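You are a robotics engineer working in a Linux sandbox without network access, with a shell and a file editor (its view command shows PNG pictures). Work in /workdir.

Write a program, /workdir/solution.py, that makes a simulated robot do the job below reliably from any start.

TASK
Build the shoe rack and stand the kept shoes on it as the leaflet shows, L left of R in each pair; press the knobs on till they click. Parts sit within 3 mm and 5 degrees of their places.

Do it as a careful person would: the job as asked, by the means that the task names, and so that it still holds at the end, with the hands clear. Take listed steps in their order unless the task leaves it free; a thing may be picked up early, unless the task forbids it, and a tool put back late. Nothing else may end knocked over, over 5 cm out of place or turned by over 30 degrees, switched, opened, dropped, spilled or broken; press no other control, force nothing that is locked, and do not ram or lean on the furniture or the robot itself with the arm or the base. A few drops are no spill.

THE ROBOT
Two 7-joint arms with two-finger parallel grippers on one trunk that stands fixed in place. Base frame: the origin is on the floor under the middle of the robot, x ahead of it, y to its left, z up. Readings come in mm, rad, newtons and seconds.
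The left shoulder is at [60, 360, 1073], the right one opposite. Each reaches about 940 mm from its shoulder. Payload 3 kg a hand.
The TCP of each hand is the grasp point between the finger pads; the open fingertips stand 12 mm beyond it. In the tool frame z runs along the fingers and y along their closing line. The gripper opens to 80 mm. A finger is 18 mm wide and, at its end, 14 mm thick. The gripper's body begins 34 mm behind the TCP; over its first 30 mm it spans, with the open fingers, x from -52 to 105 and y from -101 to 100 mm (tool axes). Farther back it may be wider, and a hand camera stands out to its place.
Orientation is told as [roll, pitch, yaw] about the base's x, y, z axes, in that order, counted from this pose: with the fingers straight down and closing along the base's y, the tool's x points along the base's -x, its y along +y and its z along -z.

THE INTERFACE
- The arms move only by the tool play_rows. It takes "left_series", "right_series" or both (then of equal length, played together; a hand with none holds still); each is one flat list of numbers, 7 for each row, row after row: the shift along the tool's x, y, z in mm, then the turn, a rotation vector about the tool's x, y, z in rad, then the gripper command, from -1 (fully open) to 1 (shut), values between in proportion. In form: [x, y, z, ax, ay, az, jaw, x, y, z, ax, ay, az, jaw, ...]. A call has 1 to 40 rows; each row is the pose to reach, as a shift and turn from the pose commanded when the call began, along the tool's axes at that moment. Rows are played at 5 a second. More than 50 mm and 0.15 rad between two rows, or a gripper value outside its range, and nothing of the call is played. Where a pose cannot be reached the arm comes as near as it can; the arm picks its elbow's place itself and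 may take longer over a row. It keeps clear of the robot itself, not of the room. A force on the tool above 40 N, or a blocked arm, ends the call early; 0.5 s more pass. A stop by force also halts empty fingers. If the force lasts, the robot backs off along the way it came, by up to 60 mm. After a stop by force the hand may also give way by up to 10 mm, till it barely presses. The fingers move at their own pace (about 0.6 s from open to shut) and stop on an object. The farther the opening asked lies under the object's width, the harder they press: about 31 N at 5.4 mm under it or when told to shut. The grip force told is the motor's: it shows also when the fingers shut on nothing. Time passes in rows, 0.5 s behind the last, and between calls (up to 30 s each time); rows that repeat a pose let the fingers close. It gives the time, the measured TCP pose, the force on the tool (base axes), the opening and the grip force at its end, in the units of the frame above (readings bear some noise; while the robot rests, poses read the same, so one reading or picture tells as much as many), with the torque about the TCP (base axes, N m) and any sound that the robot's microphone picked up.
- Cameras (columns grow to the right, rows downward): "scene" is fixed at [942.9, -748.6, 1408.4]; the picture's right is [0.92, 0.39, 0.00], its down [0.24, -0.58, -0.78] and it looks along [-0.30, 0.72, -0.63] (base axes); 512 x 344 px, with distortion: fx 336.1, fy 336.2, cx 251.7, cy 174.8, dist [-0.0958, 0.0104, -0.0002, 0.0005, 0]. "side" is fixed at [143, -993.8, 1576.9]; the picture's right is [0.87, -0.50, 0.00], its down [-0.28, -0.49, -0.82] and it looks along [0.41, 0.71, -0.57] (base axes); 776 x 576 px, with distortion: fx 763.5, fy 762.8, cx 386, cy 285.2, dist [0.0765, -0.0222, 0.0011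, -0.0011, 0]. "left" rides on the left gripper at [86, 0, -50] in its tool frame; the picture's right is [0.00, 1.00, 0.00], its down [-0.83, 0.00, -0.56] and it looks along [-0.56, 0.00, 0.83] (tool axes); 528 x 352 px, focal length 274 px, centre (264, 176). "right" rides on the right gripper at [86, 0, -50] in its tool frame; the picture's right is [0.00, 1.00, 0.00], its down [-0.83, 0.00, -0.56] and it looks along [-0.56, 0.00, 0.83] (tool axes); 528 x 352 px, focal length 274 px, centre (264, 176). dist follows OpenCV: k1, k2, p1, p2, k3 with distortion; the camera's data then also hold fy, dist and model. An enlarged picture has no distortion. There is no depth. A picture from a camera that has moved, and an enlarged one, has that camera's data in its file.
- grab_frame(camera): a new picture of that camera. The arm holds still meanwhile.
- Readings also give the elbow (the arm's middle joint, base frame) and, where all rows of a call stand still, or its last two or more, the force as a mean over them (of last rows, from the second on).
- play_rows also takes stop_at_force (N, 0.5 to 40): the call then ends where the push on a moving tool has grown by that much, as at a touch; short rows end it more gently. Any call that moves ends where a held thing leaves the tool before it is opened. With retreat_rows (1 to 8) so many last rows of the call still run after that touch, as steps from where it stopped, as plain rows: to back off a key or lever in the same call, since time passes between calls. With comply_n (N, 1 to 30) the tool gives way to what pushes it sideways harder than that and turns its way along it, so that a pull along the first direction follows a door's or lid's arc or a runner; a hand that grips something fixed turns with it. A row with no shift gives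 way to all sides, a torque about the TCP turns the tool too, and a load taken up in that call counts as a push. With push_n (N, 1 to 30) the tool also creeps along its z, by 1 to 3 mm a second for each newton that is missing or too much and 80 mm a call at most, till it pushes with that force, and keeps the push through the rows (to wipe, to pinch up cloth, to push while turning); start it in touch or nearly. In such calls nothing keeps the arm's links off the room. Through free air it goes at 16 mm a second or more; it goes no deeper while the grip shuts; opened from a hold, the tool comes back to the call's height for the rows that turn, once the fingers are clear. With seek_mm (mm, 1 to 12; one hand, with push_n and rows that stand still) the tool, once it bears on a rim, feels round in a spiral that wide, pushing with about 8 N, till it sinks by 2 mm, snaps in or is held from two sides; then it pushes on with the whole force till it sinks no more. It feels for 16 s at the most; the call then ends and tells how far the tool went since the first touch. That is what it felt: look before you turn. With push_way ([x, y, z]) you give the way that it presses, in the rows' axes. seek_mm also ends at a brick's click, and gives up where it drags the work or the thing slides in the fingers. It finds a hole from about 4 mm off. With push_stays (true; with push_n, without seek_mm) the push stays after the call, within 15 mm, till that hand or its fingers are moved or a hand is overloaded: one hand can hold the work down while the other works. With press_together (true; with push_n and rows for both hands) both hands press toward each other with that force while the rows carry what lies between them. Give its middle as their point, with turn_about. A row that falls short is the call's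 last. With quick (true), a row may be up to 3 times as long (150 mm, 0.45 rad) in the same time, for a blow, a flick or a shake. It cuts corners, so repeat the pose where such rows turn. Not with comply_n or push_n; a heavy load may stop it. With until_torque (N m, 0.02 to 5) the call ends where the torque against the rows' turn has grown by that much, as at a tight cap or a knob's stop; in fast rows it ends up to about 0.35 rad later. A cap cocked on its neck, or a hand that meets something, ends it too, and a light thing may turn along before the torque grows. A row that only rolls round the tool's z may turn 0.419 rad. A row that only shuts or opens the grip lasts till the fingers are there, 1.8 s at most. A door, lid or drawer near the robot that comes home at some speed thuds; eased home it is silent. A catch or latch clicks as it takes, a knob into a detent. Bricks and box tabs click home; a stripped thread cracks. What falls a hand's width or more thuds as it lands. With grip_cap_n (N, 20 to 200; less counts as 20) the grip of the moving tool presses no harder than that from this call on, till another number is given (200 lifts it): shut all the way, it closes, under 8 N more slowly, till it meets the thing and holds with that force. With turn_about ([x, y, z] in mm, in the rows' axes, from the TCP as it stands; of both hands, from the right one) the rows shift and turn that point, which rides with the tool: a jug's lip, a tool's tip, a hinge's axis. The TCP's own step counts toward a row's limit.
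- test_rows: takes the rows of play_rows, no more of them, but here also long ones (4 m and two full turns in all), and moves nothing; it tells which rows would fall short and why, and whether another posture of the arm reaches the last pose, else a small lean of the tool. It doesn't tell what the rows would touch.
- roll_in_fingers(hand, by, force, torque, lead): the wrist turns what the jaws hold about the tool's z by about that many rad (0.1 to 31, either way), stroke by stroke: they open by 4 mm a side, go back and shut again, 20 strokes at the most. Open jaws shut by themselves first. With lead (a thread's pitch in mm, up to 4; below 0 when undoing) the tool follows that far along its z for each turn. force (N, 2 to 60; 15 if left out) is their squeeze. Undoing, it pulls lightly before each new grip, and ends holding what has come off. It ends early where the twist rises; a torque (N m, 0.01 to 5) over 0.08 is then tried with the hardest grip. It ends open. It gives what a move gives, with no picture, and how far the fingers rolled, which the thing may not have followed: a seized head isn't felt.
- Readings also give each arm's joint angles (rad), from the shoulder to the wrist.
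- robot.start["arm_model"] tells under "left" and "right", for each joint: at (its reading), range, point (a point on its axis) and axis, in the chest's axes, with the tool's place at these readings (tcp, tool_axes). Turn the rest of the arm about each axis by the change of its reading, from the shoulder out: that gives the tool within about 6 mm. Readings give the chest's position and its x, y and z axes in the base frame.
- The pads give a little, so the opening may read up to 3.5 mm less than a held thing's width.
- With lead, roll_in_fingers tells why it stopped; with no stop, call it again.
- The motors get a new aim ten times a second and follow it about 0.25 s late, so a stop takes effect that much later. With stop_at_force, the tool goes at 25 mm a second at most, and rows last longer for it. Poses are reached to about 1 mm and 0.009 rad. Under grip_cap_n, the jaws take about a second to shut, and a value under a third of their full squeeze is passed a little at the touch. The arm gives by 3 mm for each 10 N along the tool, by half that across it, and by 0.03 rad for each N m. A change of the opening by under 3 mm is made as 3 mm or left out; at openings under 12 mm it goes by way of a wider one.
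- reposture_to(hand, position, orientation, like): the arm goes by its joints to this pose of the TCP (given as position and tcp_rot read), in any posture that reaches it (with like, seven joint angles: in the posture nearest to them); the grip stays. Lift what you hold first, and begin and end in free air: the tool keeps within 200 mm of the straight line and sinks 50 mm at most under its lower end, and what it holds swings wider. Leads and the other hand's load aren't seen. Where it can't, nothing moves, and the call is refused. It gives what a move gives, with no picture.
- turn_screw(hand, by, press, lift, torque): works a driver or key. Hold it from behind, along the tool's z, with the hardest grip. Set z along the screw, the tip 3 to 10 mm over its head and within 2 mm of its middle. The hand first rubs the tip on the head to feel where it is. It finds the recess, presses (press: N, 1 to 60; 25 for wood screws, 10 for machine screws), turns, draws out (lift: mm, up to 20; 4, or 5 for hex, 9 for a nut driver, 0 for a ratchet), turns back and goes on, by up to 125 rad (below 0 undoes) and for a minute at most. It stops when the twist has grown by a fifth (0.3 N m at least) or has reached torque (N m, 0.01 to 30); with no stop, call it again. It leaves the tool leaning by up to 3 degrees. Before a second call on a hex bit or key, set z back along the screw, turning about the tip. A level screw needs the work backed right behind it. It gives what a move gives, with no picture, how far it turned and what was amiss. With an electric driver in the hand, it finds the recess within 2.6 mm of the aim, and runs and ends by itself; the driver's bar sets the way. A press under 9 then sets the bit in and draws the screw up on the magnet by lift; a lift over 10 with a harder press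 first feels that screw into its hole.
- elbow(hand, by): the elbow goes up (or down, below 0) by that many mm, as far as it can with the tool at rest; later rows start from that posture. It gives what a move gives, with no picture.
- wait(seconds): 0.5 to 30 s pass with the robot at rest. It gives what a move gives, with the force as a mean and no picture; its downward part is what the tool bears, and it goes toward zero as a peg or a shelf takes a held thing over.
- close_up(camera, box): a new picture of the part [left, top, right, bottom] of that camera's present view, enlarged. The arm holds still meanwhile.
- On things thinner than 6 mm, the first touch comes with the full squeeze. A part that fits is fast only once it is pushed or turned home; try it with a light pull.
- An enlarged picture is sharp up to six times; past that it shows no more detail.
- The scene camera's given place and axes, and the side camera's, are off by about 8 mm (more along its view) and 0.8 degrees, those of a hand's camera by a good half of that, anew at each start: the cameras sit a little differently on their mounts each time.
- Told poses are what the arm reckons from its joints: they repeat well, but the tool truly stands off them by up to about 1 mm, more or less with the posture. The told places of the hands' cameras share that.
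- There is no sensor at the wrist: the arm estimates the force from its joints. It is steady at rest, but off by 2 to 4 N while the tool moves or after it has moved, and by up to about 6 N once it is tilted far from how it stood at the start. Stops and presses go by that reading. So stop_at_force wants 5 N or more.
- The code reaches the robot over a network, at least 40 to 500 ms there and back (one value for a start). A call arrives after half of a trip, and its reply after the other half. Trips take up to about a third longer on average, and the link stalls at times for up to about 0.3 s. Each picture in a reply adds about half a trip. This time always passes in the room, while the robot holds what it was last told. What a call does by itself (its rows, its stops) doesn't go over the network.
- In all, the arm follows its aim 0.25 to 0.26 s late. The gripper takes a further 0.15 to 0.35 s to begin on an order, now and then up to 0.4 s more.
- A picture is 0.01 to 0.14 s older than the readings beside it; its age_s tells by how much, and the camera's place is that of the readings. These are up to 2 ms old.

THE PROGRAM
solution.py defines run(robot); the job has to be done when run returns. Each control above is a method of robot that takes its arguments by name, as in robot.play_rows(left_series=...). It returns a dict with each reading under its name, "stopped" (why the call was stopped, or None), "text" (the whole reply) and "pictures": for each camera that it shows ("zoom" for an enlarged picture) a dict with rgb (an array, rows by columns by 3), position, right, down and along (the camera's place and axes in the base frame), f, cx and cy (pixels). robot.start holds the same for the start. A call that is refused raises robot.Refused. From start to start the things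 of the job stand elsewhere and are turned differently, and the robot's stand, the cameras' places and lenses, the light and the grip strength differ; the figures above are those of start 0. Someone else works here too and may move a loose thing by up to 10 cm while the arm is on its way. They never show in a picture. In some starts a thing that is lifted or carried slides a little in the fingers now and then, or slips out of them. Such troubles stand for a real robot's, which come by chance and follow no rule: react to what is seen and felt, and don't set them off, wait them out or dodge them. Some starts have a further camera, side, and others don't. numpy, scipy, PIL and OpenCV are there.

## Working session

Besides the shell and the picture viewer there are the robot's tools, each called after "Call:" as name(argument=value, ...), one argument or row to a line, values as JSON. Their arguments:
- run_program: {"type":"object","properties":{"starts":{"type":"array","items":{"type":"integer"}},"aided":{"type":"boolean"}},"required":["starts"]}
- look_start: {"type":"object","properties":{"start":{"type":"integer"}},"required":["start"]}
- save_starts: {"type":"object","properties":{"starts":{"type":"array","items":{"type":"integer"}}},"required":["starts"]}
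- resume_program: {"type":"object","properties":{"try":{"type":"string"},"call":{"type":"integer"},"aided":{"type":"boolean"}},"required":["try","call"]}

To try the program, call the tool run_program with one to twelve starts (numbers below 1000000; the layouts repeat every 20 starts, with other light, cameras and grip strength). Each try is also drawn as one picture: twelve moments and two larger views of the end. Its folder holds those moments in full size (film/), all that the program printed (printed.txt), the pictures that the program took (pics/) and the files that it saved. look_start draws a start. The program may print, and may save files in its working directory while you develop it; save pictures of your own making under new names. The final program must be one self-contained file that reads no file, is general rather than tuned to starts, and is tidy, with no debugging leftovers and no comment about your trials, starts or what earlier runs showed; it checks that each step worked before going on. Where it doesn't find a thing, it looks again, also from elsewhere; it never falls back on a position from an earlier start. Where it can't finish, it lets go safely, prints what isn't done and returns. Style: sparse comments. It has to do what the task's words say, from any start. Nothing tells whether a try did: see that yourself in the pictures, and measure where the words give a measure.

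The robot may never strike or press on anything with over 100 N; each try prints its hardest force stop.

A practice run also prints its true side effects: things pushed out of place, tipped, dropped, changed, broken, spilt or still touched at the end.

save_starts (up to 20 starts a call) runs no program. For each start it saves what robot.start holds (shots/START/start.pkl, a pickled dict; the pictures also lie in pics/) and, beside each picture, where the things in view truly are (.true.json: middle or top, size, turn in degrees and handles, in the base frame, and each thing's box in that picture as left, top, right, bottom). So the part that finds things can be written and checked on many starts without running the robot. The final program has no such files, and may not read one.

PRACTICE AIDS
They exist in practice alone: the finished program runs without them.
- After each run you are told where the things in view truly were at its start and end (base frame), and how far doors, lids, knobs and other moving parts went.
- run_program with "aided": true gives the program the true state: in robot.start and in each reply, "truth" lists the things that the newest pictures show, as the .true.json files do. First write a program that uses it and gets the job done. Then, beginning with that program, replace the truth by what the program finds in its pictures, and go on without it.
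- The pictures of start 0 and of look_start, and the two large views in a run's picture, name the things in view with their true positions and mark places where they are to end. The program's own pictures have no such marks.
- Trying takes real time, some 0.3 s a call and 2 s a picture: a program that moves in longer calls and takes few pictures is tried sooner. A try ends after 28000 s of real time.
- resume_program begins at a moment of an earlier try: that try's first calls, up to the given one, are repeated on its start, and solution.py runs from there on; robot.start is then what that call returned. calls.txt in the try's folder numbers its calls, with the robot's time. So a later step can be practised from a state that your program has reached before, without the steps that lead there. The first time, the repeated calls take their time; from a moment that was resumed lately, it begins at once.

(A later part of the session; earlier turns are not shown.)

```bash
cd /workdir && cat src/2see.py
```

```text
# ---------------------------------------------------------------- things

# How far a fit may stray from what is expected: mm along x, y, z and degrees about them
RESTING = (20, 20, 0.3, 0.1, 0.1, 15)
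TUMBLED = (20, 20, 20, 20, 20, 20)

# Where the fingers take a thing, in which directions, what they then read and how far the tool may lean
Grip = collections.namedtuple("Grip", "place yaws width pitches", defaults=[(0, -7, -14, -20, -27, 10, 25)])


def box(xs, ys, zs):
    return np.sort(np.transpose([xs, ys, zs]).astype(float), axis=0)


def peaks(score, radius, count):
    """Indices of the highest separate maxima."""
    score = score.copy()
    for _ in range(count):
        i, j = np.unravel_index(score.argmax(), score.shape)
        yield i, j
        score[max(i - radius, 0):i + radius, max(j - radius, 0):j + radius] = -np.inf


class Thing:
    """A part or a shoe, with the pose in which it was last seen.

    It looks the same when turned by one of its spins, sinks by its entry when it is fitted,
    and comes in line with fingers that close on it at one of its slants.
    """
    contrast, least_share = 0.025, 0.7
    spins, entry, slants = [0], 0.0, [0]

    def __init__(self):
        self.pose = None

    def __str__(self):
        return self.kind

    def bounds(self):
        return corners(*zip(np.min(self.boxes, (0, 1)), np.max(self.boxes, (0, 1))))

    def surface(self):
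        return np.vstack([corners(*(np.linspace(a, b, int((b - a) / 14) + 2) for a, b in solid.T))
                          for solid in self.boxes])

    def hides(self, pose, eye, points):
        eye, points = put(inv(pose), eye), put(inv(pose), points)
        length = norm(points - eye, axis=1)
        rays = (points - eye + 1e-7) / length[:, None]
        times = (np.array(self.boxes)[:, :, None] - eye) / rays
        enter, leave = times.min(1).max(-1), times.max(1).min(-1)
        return ((enter < leave) & (leave > 0) & (enter < length - 4)).any(0)

    def gap(self, pose, points):
        """Its distance from the nearest of the points, or from the table."""
        solids, local = np.array(self.boxes), put(inv(pose), points)
        local = local[((local > self.bounds[0] - 30) & (local < self.bounds[-1] + 30)).all(1)]
        outside = np.maximum(solids[:, :1] - local, local - solids[:, 1:]).max(-1)
        lowest = (solids * pose[2, :3]).min(1).sum(1).min() + pose[2, 3]
        return min(outside.min(initial=30), lowest - TABLE - 4)

    def comes_down(self, pose, points, room, way=(0, 0, 1)):
        """Whether it can come straight down to a pose and keep that far from the points."""
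        return all(self.gap(rigid(np.multiply(way, z)) @ pose, points) > room + z / 50 for z in range(0, 200, 25))

    def image(self, view):
        """The picture, worked so that this kind of thing stands out."""
        if self.kind not in view.images:
            view.images[self.kind] = self.enhance(view)
        return view.images[self.kind]

    def measure(self, views, pose, spread=RESTING):
        return fit(pose, {self: np.eye(4)}, views, spread)

    def doubts(self, view, guess):
        """The poses that a rough guess may have been mistaken for."""
        return [guess]

    def identify(self, view, guess, spread=RESTING):
        fits = [self.measure([view], pose, spread) for pose in self.doubts(view, guess)]
        return self.measure([view], level(best_of(fits)[0]), spread) if len(fits) > 1 else fits[0]

    def holds(self):
        """The poses of a tool that holds it, in its own frame, each with its width and its rank."""
        for rank, grip in enumerate(self.grips):
            for spin, yaw, pitch in itertools.product(self.spins, grip.yaws, grip.pitches):
                yield turn(yaw=spin) @ hand(grip.place, yaw, pitch), grip.width, rank


class Hand(Thing):
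    """A gripper with its camera, in the tool frame."""
    kind = "hand"

    def __init__(self, opening):
        super().__init__()
        self.boxes = [box((-22, 22), (-101, 101), (-100, -34)), box((-52, -21), (-25, 25), (-90, -40)),
                      box((72, 113), (-25, 25), (-80, -36)), box((20, 90), (-10, 10), (-105, -55)),
                      box((-55, 50), (-55, 55), (-200, -90))]
        for side, (inner, outer, z) in itertools.product((1, -1), (
                (0, 15, (2, 12)), (0, 17, (-5, 2)), (8, 20, (-9, -5)), (10, 23, (-13, -9)), (12, 28, (-34, -13)))):
            self.boxes.append(box((-9, 9), side * (opening / 2 + np.array([inner, outer])), z))


class Frame(Thing):
    """A slatted frame; the origin is the middle of its top and y runs along the slats."""
    CORNERS = np.array([(68, -147, 0), (68, 147, 0), (-68, -147, 0), (-68, 147, 0)], float)
    SLATS = -13.2
    contrast, floor = 0.06, TABLE
    boxes = [box((-83, 83), (-159, 159), (-22, -14.2)),
             *(box((74 * s, 83 * s), (-159, 159), (-22, -0.5)) for s in (1, -1)),
             *(box((-83, 83), (134 * s, 159 * s), (-22, -0.5)) for s in (1, -1))]

    def enhance(self, view):
        return np.log(view.grey + 30)

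    def gaps(self):
        return np.vstack([edge((s * x, -127, self.SLATS), (s * x, 127, self.SLATS), (s * way, 0, 0), 24)
                          for s in (1, -1) for x, way in ((12, -1), (17, 1), (41, -1), (46, 1))])

    def holes(self):
        return np.vstack([self.hole + np.r_[corner, np.zeros(7)] for corner in self.CORNERS])

    def edges(self, view, pose):
        return np.r_[self.gaps, self.holes]

    def doubts(self, view, guess):
        return [guess @ shift(x) for x in (0, 29, -29)]

    def guesses(self, view, floor):
        step, z = 3.0, floor + self.height
        origin = view.on_plane(view.centre, z) - [480, 480, 9]
        cells = np.arange(320) * step
        pixels = view.pixels(origin + np.stack([*np.meshgrid(cells, cells, indexing="ij"), np.zeros((320, 320))], -1))
        flat = sample(self.image(view), pixels)
        dark = np.minimum(cv2.morphologyEx(flat, cv2.MORPH_BLACKHAT, np.ones((7, 7))), 0.6) * view.shows(pixels)
        x, y = abs(np.mgrid[-62:63, -62:63] * step)
        pattern = (abs(abs(x - 29) - 14.5) < 3) * (y < 134) + 3.0 * (np.hypot(x - 68, y - 147) < 7)
        within = (x < 80) & (y < 157)
        pattern = np.float32(within * (pattern - pattern[within].mean()))
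        yaws = np.arange(-90, 90, 2.5)
        scores = np.array([cv2.filter2D(dark, -1, cv2.warpAffine(
            pattern, cv2.getRotationMatrix2D((62, 62), yaw, 1), (125, 125))) for yaw in yaws])
        for i, j in peaks(scores.max(0), 45, 3):
            yield shift(origin[0] + i * step, origin[1] + j * step, z) @ turn(yaw=yaws[scores[:, i, j].argmax()])


class Base(Frame):
    kind, height = "base", 34.0
    hole = np.vstack([edge((*(6.4 * u + 4 * u[::-1]), -1.2), (*(6.4 * u - 4 * u[::-1]), -1.2), (*u, 0), 8)
                      for u in np.array([(1, 0), (0, 1), (-1, 0), (0, -1)])])


class Shelf(Frame):
    kind, height = "shelf", 22.0
    grips, spins, entry = [Grip((-79, 0, 0.3), [-90], 10.0, (0, -7, -14, 10, 20, 30))], [0, 180], 32.5
    hole = circle(5.85, -0.5)

    def spots(self, view):
        """Pixels of dark spots that have wood all round them."""
        wood = np.log(np.maximum(view.rgb[..., 0] - 0.5 * view.rgb[..., 2], 0) + 30)
        rings = [cv2.circle(np.zeros((29, 29), np.uint8), (14, 14), radius, 1) for radius in (4, 6, 8, 11, 14)]
        dark = np.max([cv2.erode(wood, around) for around in rings], 0) - wood
        return [(j, i) for i, j in peaks(cv2.GaussianBlur(dark.clip(0), (0, 0), 2.5) * (1 - view.fingers), 10, 15)]

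    def tumbled(self, views):
        """Its pose, however it lies, from three holes that show in two pictures each."""
        points, fits = [], [(None, 0.0)]
        spots = {view: view.on_plane(self.spots(view), TABLE) for view in views}
        for pair in itertools.combinations(views, 2):
            for places in itertools.product(*(spots[view] for view in pair)):
                point = crossing(pair, np.array(places))
                if TABLE < point[2] < TABLE + 330 and norm(np.subtract(*pair[0].pixels([point, places[0]]))) < 1.2:
                    points.append(point)
        spans = norm(np.reshape(points, (-1, 1, 3)) - np.reshape(points, (-1, 3)), axis=2)
        short, long, diagonal = (abs(spans - length) < 6 for length in (136, 294, 324))
        for triple in np.argwhere(short[:, :, None] & long[:, None] & diagonal)[:80]:
            a, b, c = (points[k] for k in triple)
            axes = [(b - a) * np.sign(np.cross(b - a, c - a)[2]), c - a]
            guess = rigid((b + c) / 2, Rotation.align_vectors(axes, np.eye(3)[:2])[0].as_rotvec())
            fits.append(HeldShelf().measure(views, guess, (5, 5, 5, 2, 2, 2)))
        return best_of(fits)


class HeldShelf(Shelf):
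    """In the air only its holes keep their look, whatever lies behind it."""

    def edges(self, view, pose):
        return self.holes


class Post(Thing):
    """The origin is at the shoulder over the square tenon; z runs up to the round dowel."""
    kind, contrast, floor = "post", 0.02, TABLE + 22
    grips, spins, entry = [Grip((0, 0, 106.5), [0], 17.5)], range(0, 360, 90), 16.0
    BODY, TIP = 105.0, 137.5
    boxes = [box((-6, 6), (-6, 6), (-16, 0)), box((-9, 9), (-9, 9), (0, BODY)), box((-5, 5), (-5, 5), (BODY, TIP))]

    def enhance(self, view):
        return (view.rgb.min(2) / (view.rgb[..., 0] + 15)) ** 4

    def edges(self, view, pose):
        """The foot of the dowel and the outline of the white body."""
        eye, foot = put(inv(pose), at(view.camera)), circle(5.0, self.BODY)
        facing = (foot[:, :2] @ eye[:2] > 2.5 * norm(eye[:2])) & (eye[2] > self.BODY + 20)
        return np.r_[foot[facing], box_outline(self.boxes[1], eye)]

    def guesses(self, view, floor):
        cells = np.arange(-330, 331, 3.0)
        feet = view.on_plane(view.centre, floor) + corners(cells, cells, [0])
        aside = np.cross(feet - at(view.camera), [0, 0, 1])
        aside *= 18 / (norm(aside, axis=1, keepdims=True) + 1e-9)

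        def pale(heights, offset=0.0):
            return sample(self.image(view), view.pixels([feet + offset + [0, 0, z] for z in heights])) ** 0.25

        heights = np.linspace(0, 90, 7)
        body = pale(heights)
        score = np.minimum(body - np.maximum(pale(heights, aside), pale(heights, -aside)), 0.15).mean(0)
        score += 0.5 * np.minimum(body.min(0) - pale((116, 124, 132)).max(0), 0.15)
        score[~view.shows(view.pixels(feet)) | ~view.shows(view.pixels(feet + [0, 0, 125]))] = -1
        for i, j in peaks(score.reshape(len(cells), -1), 8, 6):
            if score[i * len(cells) + j] > 0.05:
                yield rigid(feet[i * len(cells) + j])


class Coloured(Thing):
    """A thing known by its colour and by its shape, which is a stack of rings."""
    floor = TABLE + 4
    # hue, how far it may stray, least saturation, and the mix of red, green and blue that shows the outline best
    COLOURS = {"boot": (263, 32, 0.28, (0.0, -1.1, 1.0)), "strap shoe": (1, 11, 0.42, (1.0, -1.4, 0.3)),
               "trainer": (26, 12, 0.56, (1.0, -1.2, 0.0)), "knob": (138, 35, 0.22, (-1.0, 2.0, -1.0))}

    def enhance(self, view):
        return view.rgb @ np.float32(self.COLOURS[self.kind][3]) / (cv2.GaussianBlur(view.grey, (0, 0), 8) + 40)

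    def mask(self, view):
        hue, stray, least, _ = self.COLOURS[self.kind]
        h, s, v = cv2.split(cv2.cvtColor(view.rgb / 255, cv2.COLOR_RGB2HSV))
        strong = np.clip((s * v / (v + 0.02) - least) / 0.1 + 0.5, 0, 1)
        return np.float32(strong * (abs(wrap(h - hue)) < stray) * (1 - view.fingers))

    def silhouette(self, view, pose):
        world = put(pose, self.rings)
        return view.cover(np.r_[a, b] for a, b in zip(world, world[1:]))

    def edges(self, view, pose):
        seen = put(view.inverse @ pose, self.rings)
        flat = seen[..., :2] / np.maximum(seen[..., 2:], 10)
        low, zoom = flat.min((0, 1)), 400 / np.ptp(flat, axis=(0, 1)).max()
        cells = (flat - low) * zoom
        mask = fill((401, 401), np.concatenate([cells[1:], cells[:-1]], 1))
        outline = max(cv2.findContours(mask, cv2.RETR_EXTERNAL, cv2.CHAIN_APPROX_NONE)[0], key=len)[:, 0]
        along = (np.roll(outline, -6, 0) - np.roll(outline, 6, 0))[::12] / 12
        outline = outline[::12]
        depth = seen.reshape(-1, 3)[KDTree(cells.reshape(-1, 2)).query(outline)[1], 2:]
        back = inv(pose) @ view.camera
        ones = np.ones(len(outline))
        return np.c_[put(back, np.c_[outline / zoom + low, ones] * depth), along @ back[:3, :2].T,
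                     along[:, ::-1] * [1, -1] @ back[:3, :2].T, ones]

    def pattern(self, view, pose):
        return self.silhouette(view, pose)

    def guesses(self, view, floor):
        mask = self.mask(view)
        middle = self.bounds.mean(0)
        size = np.ptp(self.bounds, axis=0)[1] * view.scale(view.on_plane(view.centre, floor))
        for _ in range(self.tries):
            _, density, _, pixel = cv2.minMaxLoc(cv2.GaussianBlur(mask, (0, 0), size / 3))
            if density < 0.25:
                break
            place = view.on_plane(pixel, floor + middle[2]) - [0, 0, middle[2]]
            fits = [self.slide(view, mask, rigid(place) @ turn(yaw=yaw)) for yaw in self.yaws]
            score, pose = self.slide(view, mask, max(fits, key=lambda fit: fit[0])[1])
            if score > 0.4:
                yield pose
                mask *= 1 - cv2.dilate(self.silhouette(view, pose), np.ones((5, 5), np.uint8))
            else:
                cv2.circle(mask, pixel, int(size / 2), 0, -1)

    def stray_mask(self, view):
        """Where its colour shows, apart from the things of its kind that are known."""
        mask = self.mask(view)
        for other, pose in view.scene.items():
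            if other.kind == self.kind and other is not self:
                mask *= 1 - cv2.dilate(other.silhouette(view, pose), np.ones((7, 7), np.uint8))
        return mask

    def spots(self, view):
        """Pixels at which one may be lying."""
        size = np.ptp(self.bounds, axis=0)[1] * view.scale(view.on_plane(view.centre, TABLE))
        density = cv2.GaussianBlur(self.stray_mask(view), (0, 0), size / 3)
        return [(j, i) for i, j in peaks(density, int(2 * size), 2) if density[i, j] > 0.25]

    def tumbled(self, views, place):
        """Its pose, however it lies near a place, from pictures of several sides."""
        masks, middle = [self.stray_mask(view) for view in views], self.bounds.mean(0)

        def match(pose):
            scores, slid = zip(*(self.slide(view, mask, pose) for view, mask in zip(views, masks)))
            centre = crossing(views, np.array([put(pose, middle) for pose in slid]))
            return rigid(centre - put(pose, middle)) @ pose, sum(scores)

        for _ in range(2):
            place = put(best_of(match(rigid(place) @ turn(yaw=yaw) @ rigid(-middle)) for yaw in self.yaws)[0], middle)
        guesses = [match(rigid(place) @ turn(*tilt, yaw) @ rigid(-middle))
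                   for tilt in self.tilts for yaw in range(0, 360, 15)]
        guesses.sort(key=lambda guess: -guess[1])
        fits = [self.measure(views, match(pose)[0], TUMBLED) for pose, score in guesses[:10] if score > 0.5]
        return self.measure(views, best_of(fits)[0], TUMBLED) if fits else (None, 0.0)

    def slide(self, view, mask, pose):
        """Shifts the pose to where the thing best covers a mask."""
        middle = put(pose, self.bounds.mean(0))
        pixel, scale = view.pixels(middle), view.scale(middle)
        shape = self.pattern(view, pose)
        band = cv2.dilate(shape, np.ones((3, 3), np.uint8), iterations=int(6 * scale) + 1)
        if shape.sum() < 30:
            return 0.0, pose
        x, y, w, h = cv2.boundingRect(band)
        play = int(0.4 * np.ptp(self.bounds) * scale)
        near = np.pad(mask, play)[y:y + h + 2 * play, x:x + w + 2 * play]
        weights = np.float32(2.0 * shape - band)[y:y + h, x:x + w] / int(shape.sum())
        _, score, _, corner = cv2.minMaxLoc(cv2.matchTemplate(np.float32(near), weights, cv2.TM_CCORR))
        return score, rigid(view.on_plane(pixel + corner - play, middle[2]) - middle) @ pose


class Knob(Coloured):
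    """The origin is the middle of its underside."""
    kind, yaws, tries, tilts = "knob", [0], 8, [(0, 0), (90, 0)]
    grips, spins, entry = [Grip((0, 0, 20), [0], 23.5)], range(0, 360, 30), 10.0
    boxes = [box((-11.5, 11.5), (-11.5, 11.5), (0, 25))]
    rings = np.array([ring(r, z, 72) for r, z in
                      ((11.2, 0), (11.2, 4), (11.2, 8), (11.2, 12), (12.1, 14.5), (12.1, 17.5),
                       (11.6, 20.2), (10.4, 22.3), (8.0, 23.9), (4.3, 24.8))])


class Shoe(Coloured):
    """The origin is the middle of the sole, the toe lies along x; side is 1 for L and -1 for R."""
    yaws, tries, least_share = range(0, 360, 15), 4, 0.5
    tilts = [(0, 0), (0, 28), (0, -28), (40, 0), (-40, 0), (90, 0), (-90, 0)]
    slants = [0, 7, -7, 14, -14]
    PINCH = [90, -90], 10.5, (0, -8, 8, -18, 18)
    GRIPS = {"boot": [Grip((-33, 0.7, 80), [90, -90], 48.0, (0, -7, -14, 14, -28, 28, -42, 42, -55, 55))],
             "strap shoe": [Grip((-25, 1.5, 38), [0, 180], 37.0), Grip((-59.5, 1.5, 38), *PINCH)],
             "trainer": [Grip((-27, 1.6, 42), [0, 180], 36.0), Grip((-59.2, 1.5, 47), *PINCH)]}
    LETTERS = [[(6, 4), (6, 29), (24, 29)],
               [(5, 30), (5, 5), (18, 5), (22, 8), (22, 14), (18, 18), (5, 18), (16, 18), (23, 30)]]
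    # Slices of a left upper: height, heel end, toe end, half width at either end, bend, roundness, rise of the ends
    SLICES = {
        "boot": [(11.5, -64.3, 63.7, 20.1, 27.6, 3.5, 0.44, 2.0),
                 (18.9, -63.4, 64.5, 20.1, 27.0, 3.6, 0.59, 1.4),
                 (27.2, -62.8, 61.3, 20.5, 21.8, 3.1, 0.64, -0.5),
                 (35.6, -63.7, 34.7, 21.4, 16.8, 0.2, 0.59, -1.5),
                 (46.7, -62.9, 11.7, 20.2, 17.3, -2.2, 0.81, -1.6),
                 (59.7, -61.6, -3.2, 19.9, 19.5, -2.7, 0.95, -0.6),
                 (73.1, -61.4, -8.5, 19.7, 19.9, -3.3, 0.98, -0.0),
                 (76.9, -63.7, -8.2, 22.6, 24.9, -4.2, 0.97, 0.2),
                 (80.0, -62.2, -6.9, 21.3, 23.1, -3.7, 0.94, 0.6)],
        "strap shoe": [(9.0, -65.1, 64.5, 18.8, 25.7, 3.9, 0.48, 3.6),
                       (17.1, -63.6, 63.2, 18.5, 28.4, 3.1, 0.78, 3.4),
                       (24.9, -62.9, 52.1, 17.8, 24.6, 1.3, 0.75, 0.6),
                       (31.2, -63.0, 27.4, 17.8, 18.8, -1.5, 0.67, 1.3),
                       (39.5, -63.7, 1.6, 17.3, 19.4, -4.8, 0.47, 5.3)],
        "trainer": [(11.2, -65.0, 64.3, 17.6, 24.8, 3.4, 0.47, 5.5),
                    (19.9, -64.0, 63.1, 16.8, 23.4, 3.5, 0.54, 3.0),
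                    (27.0, -63.6, 52.7, 17.4, 19.9, 1.4, 0.63, -0.2),
                    (35.5, -64.3, 27.4, 18.5, 15.6, -0.8, 0.55, -0.5),
                    (46.4, -62.8, 2.2, 17.3, 20.1, -4.1, 0.46, 8.7)],
    }

    def __init__(self, kind, side=0):
        super().__init__()
        self.kind, self.side = kind, side
        collar = self.rings[-1].max(0)
        self.boxes = [box((-66, 0), (-collar[1], collar[1]), (0, collar[2])), box((0, 66), (-26, 26), (0, 33))]

    def __str__(self):
        return f"{self.kind} {'L' if self.side > 0 else 'R'}"

    @property
    def grips(self):
        return [grip._replace(place=np.multiply(grip.place, (1, self.side, 1))) for grip in self.GRIPS[self.kind]]

    @property
    def rings(self):
        slices = np.array(self.SLICES[self.kind])
        steps = np.arange(0, len(slices) - 0.99, 1 / 3)
        z, heel, toe, back, front, bend, power, rise = (
            np.interp(steps, np.arange(len(slices)), column)[:, None] for column in slices.T)
        a = np.linspace(0, 2 * np.pi, 120, endpoint=False) + 0.02
        s = np.sign(np.cos(a)) * abs(np.cos(a)) ** power
        t = (s + 1) / 2
        y = (back + (front - back) * t * t * (3 - 2 * t)) * np.sin(a) + self.side * (0.7 - bend * t ** 3)
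        return np.stack([heel + (toe - heel) * t, y, z + rise * s ** 4], -1)

    def surface(self):
        rings = self.rings[::3, ::4]
        return np.r_[rings[0] * [1.04, 1.04, 0], rings.reshape(-1, 3)]

    def pattern(self, view, pose):
        collar = self.rings[-1]
        bare = [0.8 * collar + 0.2 * collar.mean(0)]
        if self.kind == "trainer":
            bare.append(np.r_[corners([10], (-13, 13), [48]), corners([32], (-9, 9), [37])])
        return self.silhouette(view, pose) & (1 - view.cover(put(pose, points) for points in bare))

    def read_tag(self, view, pose):
        """How much more the letter on the heel looks like an L than an R; 0 where none is seen."""
        y, z = np.meshgrid(np.arange(11, -11, -0.5), np.arange(40, 16, -0.5))
        pixels = view.pixels(put(pose, np.stack([0 * y - 66.5, y, z], -1)))
        eye = put(inv(pose), at(view.camera)) - [-66.5, 0, 28]
        if eye[0] > -0.3 * norm(eye) or not view.shows(pixels).all():
            return 0.0
        scores = []
        for stroke in self.LETTERS:
            letter = cv2.polylines(np.ones((34, 28), np.float32), [np.int32(stroke)], False, 0, 2)
            scores.append(cv2.matchTemplate(sample(view.rgb[..., 1], pixels), cv2.GaussianBlur(letter, (0, 0), 1),
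                                            cv2.TM_CCOEFF_NORMED).max())
        return scores[0] - scores[1] if max(scores) > 0.6 else 0.0

    def measure(self, views, pose, spread=RESTING):
        """Also settles which foot it is for, by its shape and its tag."""
        fits = {}
        for self.side in (1, -1):
            fits[self.side] = super().measure(views, pose, spread)
        best = best_of(fits.values())[0]
        self.side = 1 if fits[1][1] - fits[-1][1] + sum(self.read_tag(view, best) for view in views) > 0 else -1
        return fits[self.side]

    def doubts(self, view, guess):
        mask = self.mask(view)
        return [self.slide(view, mask, guess @ turn(yaw=yaw))[1] for yaw in (0, 180)]


def best_of(fits):
    return max(fits, key=lambda result: result[1])


def fit(prior, parts, views, spread, reach=8.0):
    """Fits things that move as one, each given with its place in a frame, to pictures.

    Returns the frame's pose and the share of the edges in sight that were found there.
    """
    pose = prior
    for reach in (reach, 0.7 * reach, 0.3 * reach, 1.2):
        matches, shown = [], 0
        for view, (thing, offset) in itertools.product(views, parts.items()):
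            edges = thing.edges(view, pose @ offset)
            edges = edges[view.shows(view.pixels(put(pose @ offset, edges[:, :3])))]
            for other, place in {**view.scene, **{part: pose @ parts[part] for part in parts}}.items():
                if len(edges) and (other is not thing or isinstance(thing, Frame)):
                    edges = edges[~other.hides(place, at(view.camera), put(pose @ offset, edges[:, :3]))]
            if len(edges):
                scale = view.scale(put(pose @ offset, edges[:, :3].mean(0)))
                found = find_edges(view, thing.image(view), pose @ offset, edges,
                                   max(reach * scale, 2.5), thing.contrast)
                matches.append((view, offset, found, np.clip(scale, 1.0, 4.0)))
                shown += len(edges)
        if sum(len(found[0]) for _, _, found, _ in matches) < 10:
            return prior, 0.0

        def misfit(trial):
            return np.concatenate([edge_misfit(view, trial @ offset, found) / scale
                                   for view, offset, found, scale in matches])

        pose = adjust(pose, misfit, reach / 3, prior, spread)
    return pose, np.clip(2 - abs(misfit(pose)), 0, 1).sum() / shown
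```

```bash
cd /workdir && sed -n 1,330p src/3job.py
```

```text
# ---------------------------------------------------------------- the job

TOP = Post.BODY + Shelf.height
RELEASE = 7.0
Step = collections.namedtuple("Step", "like place")
Plan = collections.namedtuple("Plan", "arm hold slant width opening spin")


def leaflet():
    """The things in the leaflet's order, each with its place counted from the top of the base."""
    def pair(kind, y, z):
        return [Step(Shoe(kind, side), shift(0, y + 31.5 * side, z + Frame.SLATS)) for side in (1, -1)]

    return [*pair("boot", 0, 0),
            *(Step(Post(), rigid(corner)) for corner in Frame.CORNERS),
            Step(Shelf(), shift(z=TOP)),
            *(Step(Knob(), rigid(corner) @ shift(z=TOP + 0.5)) for corner in Frame.CORNERS),
            *pair("strap shoe", 67, TOP),
            *pair("trainer", -67, TOP)]


def way_out(pose):
    """The direction in which fingers come clear of a thing."""
    return pose[:3, 2] if lean(pose) < 60 else np.array([0, 0, 1.0])


def headroom(thing, grasp):
    """How far a thing stands out beyond the place where it is gripped."""
    return ((put(thing.pose, thing.bounds) - at(grasp)) @ way_out(thing.pose)).max()


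def on_table(thing):
    return lean(thing.pose) < 1 and put(thing.pose, thing.bounds)[:, 2].min() < TABLE + 8


class Job:
    def __init__(self, robot):
        self.robot = robot
        self.arms = self.left, self.right = Arm(robot, "left"), Arm(robot, "right")
        self.base = Base()
        self.todo = leaflet()
        self.built = {self.base: np.eye(4)}
        self.loose = []
        self.strayed = {}
        self.vacant = collections.defaultdict(list)
        self.corrections = collections.Counter()
        self.held = self.holder = self.in_hand = self.grip = None
        self.misses = 0
        self.watcher = None
        self.latest = self.right, None

    # ------------------------------------------------------------ moving about

    def scene(self):
        things = [*self.built, *self.loose]
        return {thing: thing.pose for thing in things if thing.pose is not None and thing is not self.held}

    def obstacles(self, but=None):
        return np.vstack([np.zeros((0, 3)), *(put(pose, thing.surface)
                                              for thing, pose in self.scene().items() if thing is not but)])

    def moving_parts(self, arm, opening):
        """The hand and its load, with their places in the tool frame; the load may slide down."""
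        load = [(self.held, self.in_hand @ shift(z=z)) for z in (0, -20)] if arm is self.holder else []
        return [(Hand(opening or arm.width), np.eye(4)), *load]

    def travel(self, arm, goal, opening=None):
        """Takes the hand up, over everything and down to a goal, or as near as it reaches."""
        if apart(arm.aim, goal)[0] > 60:
            arm.raise_elbow()
        points, parts, goal = self.obstacles(), self.moving_parts(arm, opening), arm.within_reach(goal)
        hang = max(goal[2, 3] - put(goal @ offset, part.bounds)[:, 2].min() for part, offset in parts)
        height = max(arm.aim[2, 3], goal[2, 3])
        if norm((at(goal) - at(arm.aim))[:2]) > 60:
            height = max(height, TABLE + 95 + hang)
        while True:
            up, over = (arm.within_reach(at_height(pose, height)) for pose in (arm.aim, goal))
            gaps = [min(part.gap(pose @ offset, points) for part, offset in parts)
                    for pose in arm.between(up, over, 20)]
            if min(gaps) > min(14, apart(up, over)[0] + 3 * apart(up, over)[1]) or height > 1080:
                break
            height += 15
        pace = 30 if arm is self.holder else 45
        if arm is self.left and over[1, 3] > max(up[1, 3] + 200, 250):
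            arm.go(up, *arm.between(up, over, 20)[:len(gaps) // 2 + 1][-1:], pace=pace, opening=opening)
            arm.raise_elbow()
            up = arm.aim
        arm.go(up, over, goal, pace=pace, opening=opening)

    def hover(self, arm, pose):
        """Takes the hand to a pose for looking, or as much higher as it needs to be."""
        opening = None if arm is self.holder else OPEN
        points, parts = self.obstacles(), self.moving_parts(arm, opening)
        while not all(part.comes_down(arm.within_reach(pose) @ offset, points, 10) for part, offset in parts):
            pose = shift(z=15) @ pose
        self.travel(arm, pose, opening)

    def park(self, arm):
        beside = 0 if self.base.pose is None else self.base.pose[1, 3]
        rest = hand((460, max(beside + 380, 370), 1090) if arm is self.left else (420, -500, 1080))
        if apart(arm.aim, rest)[0] > 30:
            self.travel(arm, rest)

    def make_way(self, arm):
        self.park(self.right if arm is self.left else self.left)

    # ------------------------------------------------------------ looking

    def look(self, arm, points=None, margin=0.12):
        view = arm.look(points, margin)
        view.scene = self.scene()
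        view.scene.update({Hand(other.width): other.pose for other in self.arms if other is not arm})
        if self.held:
            view.scene[self.held] = self.holder.pose @ self.in_hand
        return view

    def forget_moved(self, view, like):
        for thing in self.loose[:]:
            if thing.kind == like.kind and view.shows(view.pixels(put(thing.pose, thing.bounds))).mean() > 0.7:
                pose, share = fit(thing.pose, {thing: np.eye(4)}, [view], RESTING)
                if share < max(thing.least_share, 0.6) or apart(pose, thing.pose)[0] > 6:
                    self.loose.remove(thing)
                    del view.scene[thing]

    def notice(self, arm, view, like):
        """Notes the things of one kind that stand upright on the table in a picture."""
        for guess in like.guesses(view, like.floor):
            known = [put(pose, thing.bounds) for thing, pose in self.scene().items() if thing.kind == like.kind]
            if sample(view.cover(known), view.pixels(put(guess, [like.bounds.mean(0)])))[0]:
                continue
            thing = copy.copy(like)
            closer = self.look(arm, put(guess, like.bounds), 0.05) if isinstance(like, (Shoe, Frame)) else view
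            pose, share = thing.identify(closer, guess)
            if share > max(thing.least_share, 0.65):
                thing.pose = view.scene[thing] = level(pose)
                self.loose.append(thing)

    def admit(self, thing, pose, share):
        if share > thing.least_share:
            thing.pose = settled(pose)
            self.loose.append(thing)
        return thing in self.loose

    def track(self, arm, view, like):
        """Looks from two sides at each patch of a thing's colour, to find it however it lies."""
        for pixel in like.spots(view):
            deck = max((thing for thing in self.built if isinstance(thing, Frame)), key=lambda thing: thing.pose[2, 3])
            place = view.on_plane(pixel, deck.pose[2, 3] + 15)
            if (abs(put(inv(deck.pose), place)[:2]) > (90, 165)).any():
                place = view.on_plane(pixel, TABLE + 30)
            if not (300 < place[0] < 950 and -650 < place[1] < 500):
                continue
            views, thing = [], copy.copy(like)
            for yaw in (-90 * arm.side, 0):
                self.hover(arm, overlook(place, arm.bearing(place) + yaw, min(place[2] + 220, 1090)))
                views.append(self.look(arm, place + ring(np.ptp(like.bounds) / 2 + 25, 0), 0))
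            if self.admit(thing, *thing.tumbled(views, place)):
                return

    def lookouts(self, like):
        """Where to look for a kind of thing: where it was lost, beside the base, then all over the table."""
        if like.kind in self.strayed:
            arm, (x, y, _) = self.strayed[like.kind]
            for aside in (0, 130, -110) if isinstance(like, Shelf) else [0]:
                yield arm, hand((x - 50, y + aside, 1100), 0, 12)
        if self.base.pose is not None:
            x, y, _ = at(self.base.pose)
            yield {Shoe: (self.right, hand((x - 150, y - 310, 1080), 0, 10)),
                   Post: (self.left, hand((x - 110, y + 90, 1080), 30, 5)),
                   Shelf: (self.left, hand((x - 140, y + 370, 1100), 0, 10)),
                   Knob: (self.left, hand((x - 200, y + 30, 1040), 0, 10)),
                   Base: (self.left, hand((x - 120, y + 30, 1100), 0, 10))}[type(like)]
        for y, x in itertools.product((170, 400, -80, -400), (520, 400, 680)):
            yield self.left if y > 0 else self.right, hand((x, y, 1100), 0, 10)

    def search(self, like):
        """Takes pictures from one lookout after the other."""
        for arm, pose in self.lookouts(like):
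            self.make_way(arm)
            self.hover(arm, pose)
            yield arm, self.look(arm)

    def find(self, like):
        """The loose things of a name; they are looked for if none is known."""
        def known():
            return [thing for thing in self.loose if str(thing) == str(like)]

        def missing(kind):
            count = collections.Counter(step.like.kind for step in self.todo)
            return sum(thing.kind == kind.kind for thing in self.loose) < count[kind.kind]

        if known():
            return known()
        views = []
        for arm, view in self.search(like):
            views.append(view)
            for kind in [Shoe(kind) for kind in Shoe.GRIPS] if isinstance(like, Shoe) else [like]:
                self.forget_moved(view, kind)
                if missing(kind) and not (isinstance(kind, Shoe) and kind.kind in self.strayed):
                    self.notice(arm, view, kind)
                if missing(kind) and isinstance(kind, Coloured):
                    self.track(arm, view, kind)
                if missing(kind) and isinstance(kind, Shelf) and len(views) > 2:
                    self.admit(Shelf(), *kind.tumbled(views[-5:]))
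            if known():
                return known()
        raise Trouble(f"no {like} is in sight")

    def measure_rack(self, views, prior=None, spread=(20, 20, 1, 0.15, 0.15, 10), reach=8.0):
        if prior is None:
            prior = level(at_height(self.base.pose, TABLE + Base.height))
        parts = {thing: place for thing, place in self.built.items() if not isinstance(thing, Shoe)}
        pose, share = fit(prior, parts, views, spread, reach)
        if share < (0.58 if any(isinstance(thing, Shelf) for thing in parts) else Base.least_share):
            return False
        for thing, place in self.built.items():
            thing.pose = pose @ place
        return True

    def spot_rack(self, arm, view):
        """Finds the rack in a picture, wherever it stands now."""
        if self.base.pose is not None and self.measure_rack([view]):
            return True
        frame, place = [part for part in self.built.items() if isinstance(part[0], Frame)][-1]
        for guess in frame.guesses(view, TABLE + Base.height + place[2, 3] - frame.height):
            closer = self.look(arm, put(guess, frame.bounds), 0.03)
            seen, share = frame.identify(closer, guess, (20, 20, 15, 0.1, 0.1, 10))
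            if share > 0.58 and abs(seen[2, 3] - guess[2, 3]) < 6:
                if self.measure_rack([closer], level(at_height(seen, guess[2, 3])) @ inv(place)):
                    return True
        return False

    def find_rack(self):
        if not any(self.spot_rack(arm, view) for arm, view in self.search(self.base)):
            raise Trouble("the rack's base is not in sight")

    def watch_rack(self, arm):
        """Looks down on the rack to see where it stands now; returns the picture."""
        top = max(thing.pose[2, 3] for thing in self.scene() if isinstance(thing, Frame))
        for yaw in (0, -30 * arm.side, None):
            if yaw is None:
                self.find_rack()
            self.make_way(arm)
            frame = at_height(level(self.base.pose), top)
            self.hover(arm, overlook(at(frame), heading(frame) + (yaw or 0), min(top + 230, 1080)))
            view = self.look(arm, put(frame, corners((-84, 84), (-160, 160), (0, 60))), 0.03)
            if self.spot_rack(arm, view):
                self.watcher = arm
                return view
        raise Trouble("the rack is not clear to see")

    def align_camera(self, arm):
        """Refines how a camera sits on its hand, by looking at the base from three sides."""
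        self.make_way(arm)
        base, sightings = level(at_height(self.base.pose, TABLE + Base.height)), []
        for yaw, height in ((-90, 1020), (45, 980), (0, 945)):
            self.hover(arm, overlook(at(base), heading(base) + yaw * arm.side, height))
            view = self.look(arm, put(base, self.base.bounds), 0.03)
            if self.spot_rack(arm, view):
                sightings.append((view, self.base.measure([view], self.base.pose, (10, 10, 5, 1, 1, 3))[0]))
        if len(sightings) < 3 or max(apart(seen, base)[0] for _, seen in sightings) > 12:
            raise Trouble("the base was not seen in one place from all sides")
        arm.mount = mount_error(sightings, base, Base.CORNERS) @ arm.mount

    def prepare(self):
        for arm in self.arms:
            for place in ((520, 230), (450, 380), (600, 120)):
                arm.go(hand((place[0], place[1] * arm.side, 1100), 0, 10))
                if arm.calibrate():
                    break
        if not self.spot_rack(self.left, self.look(self.left)):
            self.find_rack()
        self.find(Post())
        for arm in self.arms:
            self.align_camera(arm)

    # ------------------------------------------------------------ choosing a grip

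    def plan(self, thing, start, goal):
        """The easiest grip that reaches a thing at both its start and its goal, clear of all else."""
        def strain(arm, pose):
            stretch = arm.stretch(shift(z=25) @ pose if pose[2, 3] > 860 else pose)
            twist, tilt = abs(arm.twist(pose)), lean(pose @ DOWN)
            if stretch > 706 or twist > 150 or tilt > 57:
                return np.inf
            return max(stretch - 670, 0) / 2 + stretch / 40 + max(twist - 60, 0) / 8 + twist / 50 + tilt / 2

        options = []
        arms = [self.left] if isinstance(thing, Shelf) else self.arms
        for arm, (hold, width, rank), slant in itertools.product(arms, thing.holds(), thing.slants):
            cost = strain(arm, start @ hold @ turn(slant)) + 25 * rank + 3 * abs(slant) + 6 * (arm is not self.watcher)
            for spin in [turn(yaw=yaw) for yaw in thing.spins if cost < np.inf]:
                whole = cost + strain(arm, goal @ spin @ hold)
                options += [(whole - play, Plan(arm, hold, turn(slant), width, width + play, spin))
                            for play in (16, 9) if whole < np.inf]
        points = self.obstacles(but=thing)
        for _, plan in sorted(options, key=lambda option: option[0]):
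            ends = start @ plan.hold @ plan.slant, goal @ plan.spin @ plan.hold
            if (Hand(plan.opening).comes_down(ends[0], points, 2, way_out(start))
                    and Hand(plan.width + RELEASE).comes_down(ends[1], points, 0)
                    and all(lean(end @ DOWN) < 22 or plan.arm.can_reach(end) for end in ends)):
                return plan
        return None

    def move_back(self, thing, goal):
        """Puts a thing where one like it lay before, so that it can be taken to its goal from there."""
        points = self.obstacles(but=thing)
        for spot in self.vacant[type(thing)]:
            free = thing.gap(shift(z=10) @ spot, points) > 5 and self.plan(thing, spot, goal)
            plan = free and self.plan(thing, thing.pose, spot)
            if plan:
                self.make_way(plan.arm)
                if not isinstance(thing, Shelf):
                    self.sight(thing, plan)
                self.take(thing, plan)
                self.set_down(spot @ plan.spin)
                return True
        return False

    # ------------------------------------------------------------ taking and letting go

    def lose(self, arm, thing, place):
        self.loose = [other for other in self.loose if other is not thing]
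        self.strayed[thing.kind] = arm, place

    def sight(self, thing, plan):
        """Measures a thing from close by, on the way to gripping it."""
        arm, name, views = plan.arm, str(thing), []
```

```bash
cd /workdir && sed -n 331,600p src/3job.py
```

```text
        for back, up in ((70, 100), (0, 30)):
            grasp = thing.pose @ plan.hold @ plan.slant
            over = grasp if lean(grasp @ DOWN) < 29 else shift(z=30) @ level(grasp @ DOWN) @ DOWN
            self.hover(arm, rigid([0, 0, headroom(thing, grasp) + up] - back * level(grasp @ DOWN)[:3, 0]) @ over)
            views.append(self.look(arm, put(thing.pose, thing.bounds), 0.1))
            pose, share = thing.measure(views, thing.pose, RESTING if lean(thing.pose) < 1 else (2, 2, 2, 1, 1, 1))
            if min(share, fit(pose, {thing: np.eye(4)}, views[-1:], RESTING, 3.0)[1]) < thing.least_share:
                self.lose(arm, thing, at(thing.pose))
                raise Trouble(f"the {name} is not where it was")
            thing.pose = moved_to(thing.pose, at(pose)) if isinstance(thing, Knob) else settled(pose)
            if str(thing) != name:
                raise Trouble(f"this is the {thing}, not the {name}")

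    def take(self, thing, plan):
        arm, grasp = plan.arm, thing.pose @ plan.hold @ plan.slant
        arm.jaws(plan.opening)
        self.travel(arm, rigid((headroom(thing, grasp) + 20) * way_out(thing.pose)) @ grasp)
        if arm.feel(grasp, 8, 5) and apart(arm.pose, grasp)[0] > 3:
            self.lose(arm, thing, at(thing.pose))
            raise Trouble(f"the fingers met something over the {thing}")
        arm.jaws(0)
        if abs(arm.width - plan.width) > 2 + 0.15 * plan.width:
            arm.jaws(max(plan.opening, arm.width + RELEASE))
            self.lose(arm, thing, at(thing.pose))
            raise Trouble(f"the fingers missed the {thing}")
        self.held, self.holder, self.grip, self.misses = thing, arm, plan, 0
        self.in_hand = plan.slant @ inv(arm.pose) @ thing.pose
        self.in_hand[1, 3] = inv(plan.hold)[1, 3]
        if on_table(thing) and not isinstance(thing, Post):
            self.vacant[type(thing)].append(thing.pose)
        arm.go(shift(z=30) @ arm.aim, pace=8)

    def let_go(self):
        arm = self.holder
        self.held.pose = level(arm.pose @ self.in_hand)
        self.held = self.holder = None
        arm.jaws(arm.width + RELEASE + 1)
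        arm.go(arm.within_reach(shift(z=55) @ arm.aim), pace=15)

    def set_down(self, pose):
        seat = level(pose) @ inv(self.in_hand)
        self.travel(self.holder, shift(z=25) @ seat)
        self.holder.feel(shift(z=-40) @ seat, 6)
        self.let_go()

    def recover(self):
        """Frees the hands after a trouble; a thing that will not go in is put back, to be gripped anew."""
        if self.holder:
            self.holder.jaws(0)
            self.misses += 1
            if self.holder.width < 0.4 * self.grip.width:
                self.lose(self.holder, self.held, at(self.holder.pose @ self.in_hand))
                self.held = self.holder = None
        for arm in self.arms:
            if arm.aim[2, 3] < 1000:
                arm.play(arm.route([arm.within_reach(shift(z=50) @ arm.aim)], 10))
            arm.raise_elbow()
        if self.held and self.misses >= 3 and not isinstance(self.held, Post):
            self.set_down(self.held.pose)

    # ------------------------------------------------------------ fitting

    def tool_for(self, place, above=0.0):
        """The tool pose that has the held thing so far above a place on the rack."""
        return shift(z=above) @ level(self.base.pose @ place) @ inv(self.in_hand)

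    def aside(self):
        """A small shift, another one after each miss."""
        return rigid((0.3 + 0.3 * self.misses) * (self.misses > 1) * ring(1, 0, 7)[3 * self.misses % 7])

    def lower(self, place, force):
        """Lowers the held thing till it bears; returns how far it then stands above its place."""
        arm, seat = self.holder, self.tool_for(place)
        for _ in range(3):
            before = arm.pose[2, 3] - seat[2, 3]
            arm.feel(at_height(arm.aim, seat[2, 3] - 3), force)
            if "left the tool" in (arm.reply["stopped"] or ""):
                raise Trouble(f"the {self.held} slipped from the fingers")
            left = arm.pose[2, 3] - seat[2, 3]
            if not 2.5 < left < min(before, self.held.entry) - 1:
                break
        return left

    def line_up(self, place, above):
        """Brings a post over its socket, or a knob over its dowel; returns a picture of that."""
        arm = self.holder
        self.travel(arm, self.tool_for(place, self.held.entry + above))
        view = self.look(arm, put(self.base.pose @ place, corners((-22, 22), (-22, 22), (0, 10))))
        if not self.measure_rack([view], None, (2, 2, 0.02, 0.01, 0.01, 0.1), 4.0):
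            self.watch_rack(arm)
            raise Trouble("the rack's corner is not where it was")
        return view

    def fit_post(self, place):
        arm, post, best = self.holder, self.held, (None, 0.0)
        views = [self.line_up(place, 40 if arm.width > 13 else 60), self.look(arm, put(arm.pose @ self.in_hand, post.bounds))]
        for pitch, slide in itertools.product((0, 3, -3), (0, 4, 8) if arm.width > 13 else range(12, 40, 4)):
            slid = arm.pose @ turn(pitch=pitch) @ inv(self.grip.hold) @ shift(z=-slide)
            tool, share = fit(arm.pose, {post: inv(arm.pose) @ slid}, views, (0.3, 0.3, 2, 0.4, 1.5, 0.5), 3.0)
            best = best_of([best, (tool @ inv(arm.pose) @ slid, share - 0.01 * abs(pitch))])
            if share > 0.9:
                break
        if best[1] > 0.3:
            self.in_hand = inv(arm.pose) @ best[0]
        arm.go(self.aside() @ self.tool_for(place, post.entry + 3), pace=12)
        if self.lower(place, 8) > 2.5:
            raise Trouble("the post did not go into its socket")

    def fit_knob(self, place):
        arm = self.holder
        self.line_up(place, 25)
        arm.go(self.aside() @ self.tool_for(place, Knob.entry + 3), pace=12)
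        arm.clicked = False
        if self.lower(place, 8) > 8:
            raise Trouble("the knob did not go over its dowel")
        arm.press(25)
        if not arm.clicked:
            raise Trouble("the knob did not click")

    def corner_views(self, pose, heights, half=25):
        return [self.look(self.right, put(pose, corner + corners((-half, half), (-half, half), heights)))
                for corner in Frame.CORNERS[:3]]

    def watch_posts(self):
        """Sets the right hand's camera beside the rack, to guide the shelf onto the posts."""
        self.hover(self.right, at_height(level(self.base.pose) @ hand((0, -195, 0), 90), 1100))
        whole = self.look(self.right)
        if not (self.spot_rack(self.right, whole) and self.measure_rack(
                [whole, *self.corner_views(self.base.pose, (60, Post.TIP))], self.base.pose, (5, 5, 3, 1, 1, 1), 3.0)):
            raise Trouble("the posts are not where they were")

    def measure_shelf(self):
        """Sees how the shelf hangs in the left hand; returns by how much that has changed."""
        expected, shelf, best = self.left.pose @ self.in_hand, HeldShelf(), (None, 0.0)
        views = self.corner_views(expected @ inv(self.grip.spin), [0], 30)
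        for view in views:
            view.scene.pop(self.held)
        for x, z, pitch in itertools.product((0, 7, -7), (2, 8), (0, 2.5, -2.5, 5, -5)):
            slid = self.left.pose @ shift(x, 0, z) @ turn(pitch=pitch) @ self.in_hand
            best = best_of([best, shelf.measure(views, slid, (5, 10, 5, 3, 1, 1))])
            if best[1] > 0.88:
                break
        if best[1] < 0.75:
            raise Trouble("the shelf's holes are not in sight")
        self.in_hand = inv(self.left.pose) @ best[0]
        return abs(put(best[0], Frame.CORNERS) - put(expected, Frame.CORNERS)).max()

    def fit_shelf(self, place):
        arm, entry = self.left, Shelf.entry
        if apart(arm.aim, self.tool_for(place, entry))[0] > 260:
            self.travel(arm, self.tool_for(shift(2, 310) @ place, entry + 36))
        self.travel(arm, self.tool_for(place, entry + 36))
        for above in (entry + 8, entry + 3):
            self.measure_shelf()
            arm.go(self.tool_for(place, above), pace=10)
        if arm.feel(shift(z=-11) @ arm.aim) or self.measure_shelf() > 3.5 or self.lower(place, 8) > 3:
            raise Trouble("the shelf did not go down on the posts")

    def stand_shoe(self, place):
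        self.travel(self.holder, self.tool_for(place, 22))
        if self.lower(place, 5) > 12:
            raise Trouble("the shoe met something over its place")

    def inspect(self):
        """Checks the rack and the shoes in the open; a shoe that is out of place is to be done again."""
        arm, latest = self.latest
        view = self.watch_rack(arm)
        deck = max(place[2, 3] for thing, place in self.built.items() if isinstance(thing, Frame))
        for thing, place in list(self.built.items()):
            if not isinstance(thing, Shoe) or place[2, 3] < deck - 20:
                continue
            goal = self.base.pose @ place
            closer = self.look(arm, put(goal, thing.bounds)) if thing is latest else view
            pose, share = fit(goal, {thing: np.eye(4)}, [closer], RESTING)
            distance, angle = apart(pose, goal)
            slack = 1 + 0.25 * self.corrections[str(thing)] + 0.8 * (thing is not latest)
            if share < thing.least_share or distance > 1.7 * slack or angle > 3 * slack:
                self.corrections[str(thing)] += 1
                self.todo.insert(0, Step(thing, self.built.pop(thing)))
                if share > thing.least_share:
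                    thing.pose = level(pose)
                    self.loose.append(thing)
                else:
                    self.lose(arm, thing, at(goal))

    def fetch(self, step):
        goal = self.base.pose @ step.place
        thing = min(self.find(step.like), key=lambda thing: thing.pose[0, 3] if isinstance(thing, Post)
                    else abs(thing.pose[1, 3] - goal[1, 3]))
        plan = self.plan(thing, thing.pose, goal) if on_table(thing) or not isinstance(thing, Shelf) else None
        if plan is None:
            if self.move_back(thing, goal):
                self.inspect()
            else:
                self.loose.remove(thing)
            raise Trouble(f"no grip took the {thing} straight to its place")
        if isinstance(thing, Shelf):
            self.watch_posts()
        elif isinstance(thing, Shoe) and plan.arm is not self.watcher:
            self.watch_rack(plan.arm)
        else:
            self.make_way(plan.arm)
        self.sight(thing, plan)
        self.take(thing, plan)

    def advance(self):
        """Does the next step of the leaflet."""
        if self.held is None:
            self.fetch(self.todo[0])
        arm, thing, place = self.holder, self.held, self.todo[0].place
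        fitting = {Post: self.fit_post, Shelf: self.fit_shelf, Knob: self.fit_knob, Shoe: self.stand_shoe}
        fitting[type(thing)](place @ self.grip.spin)
        self.todo.pop(0)
        self.loose.remove(thing)
        self.built[thing] = place
        self.latest = arm, thing
        self.attempt(self.let_go)

    def attempt(self, action, *arguments):
        try:
            action(*arguments)
        except (Trouble, self.robot.Refused) as trouble:
            print(f"Trouble: {trouble}")
            return False
        return True

    def persist(self, action, tries=8):
        for _ in range(tries):
            if self.attempt(action):
                return True
            self.attempt(self.recover)
        return False

    def run(self):
        going = self.persist(self.prepare)
        while going and self.todo:
            going = self.persist(self.advance) and self.persist(self.inspect)
        if self.held:
            self.attempt(self.set_down, self.held.pose)
        for arm in self.arms:
            self.attempt(self.park, arm)
        if not going:
            print("Not done:", ", ".join(str(step.like) for step in self.todo) or "the last check")


def run(robot):
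    Job(robot).run()
```

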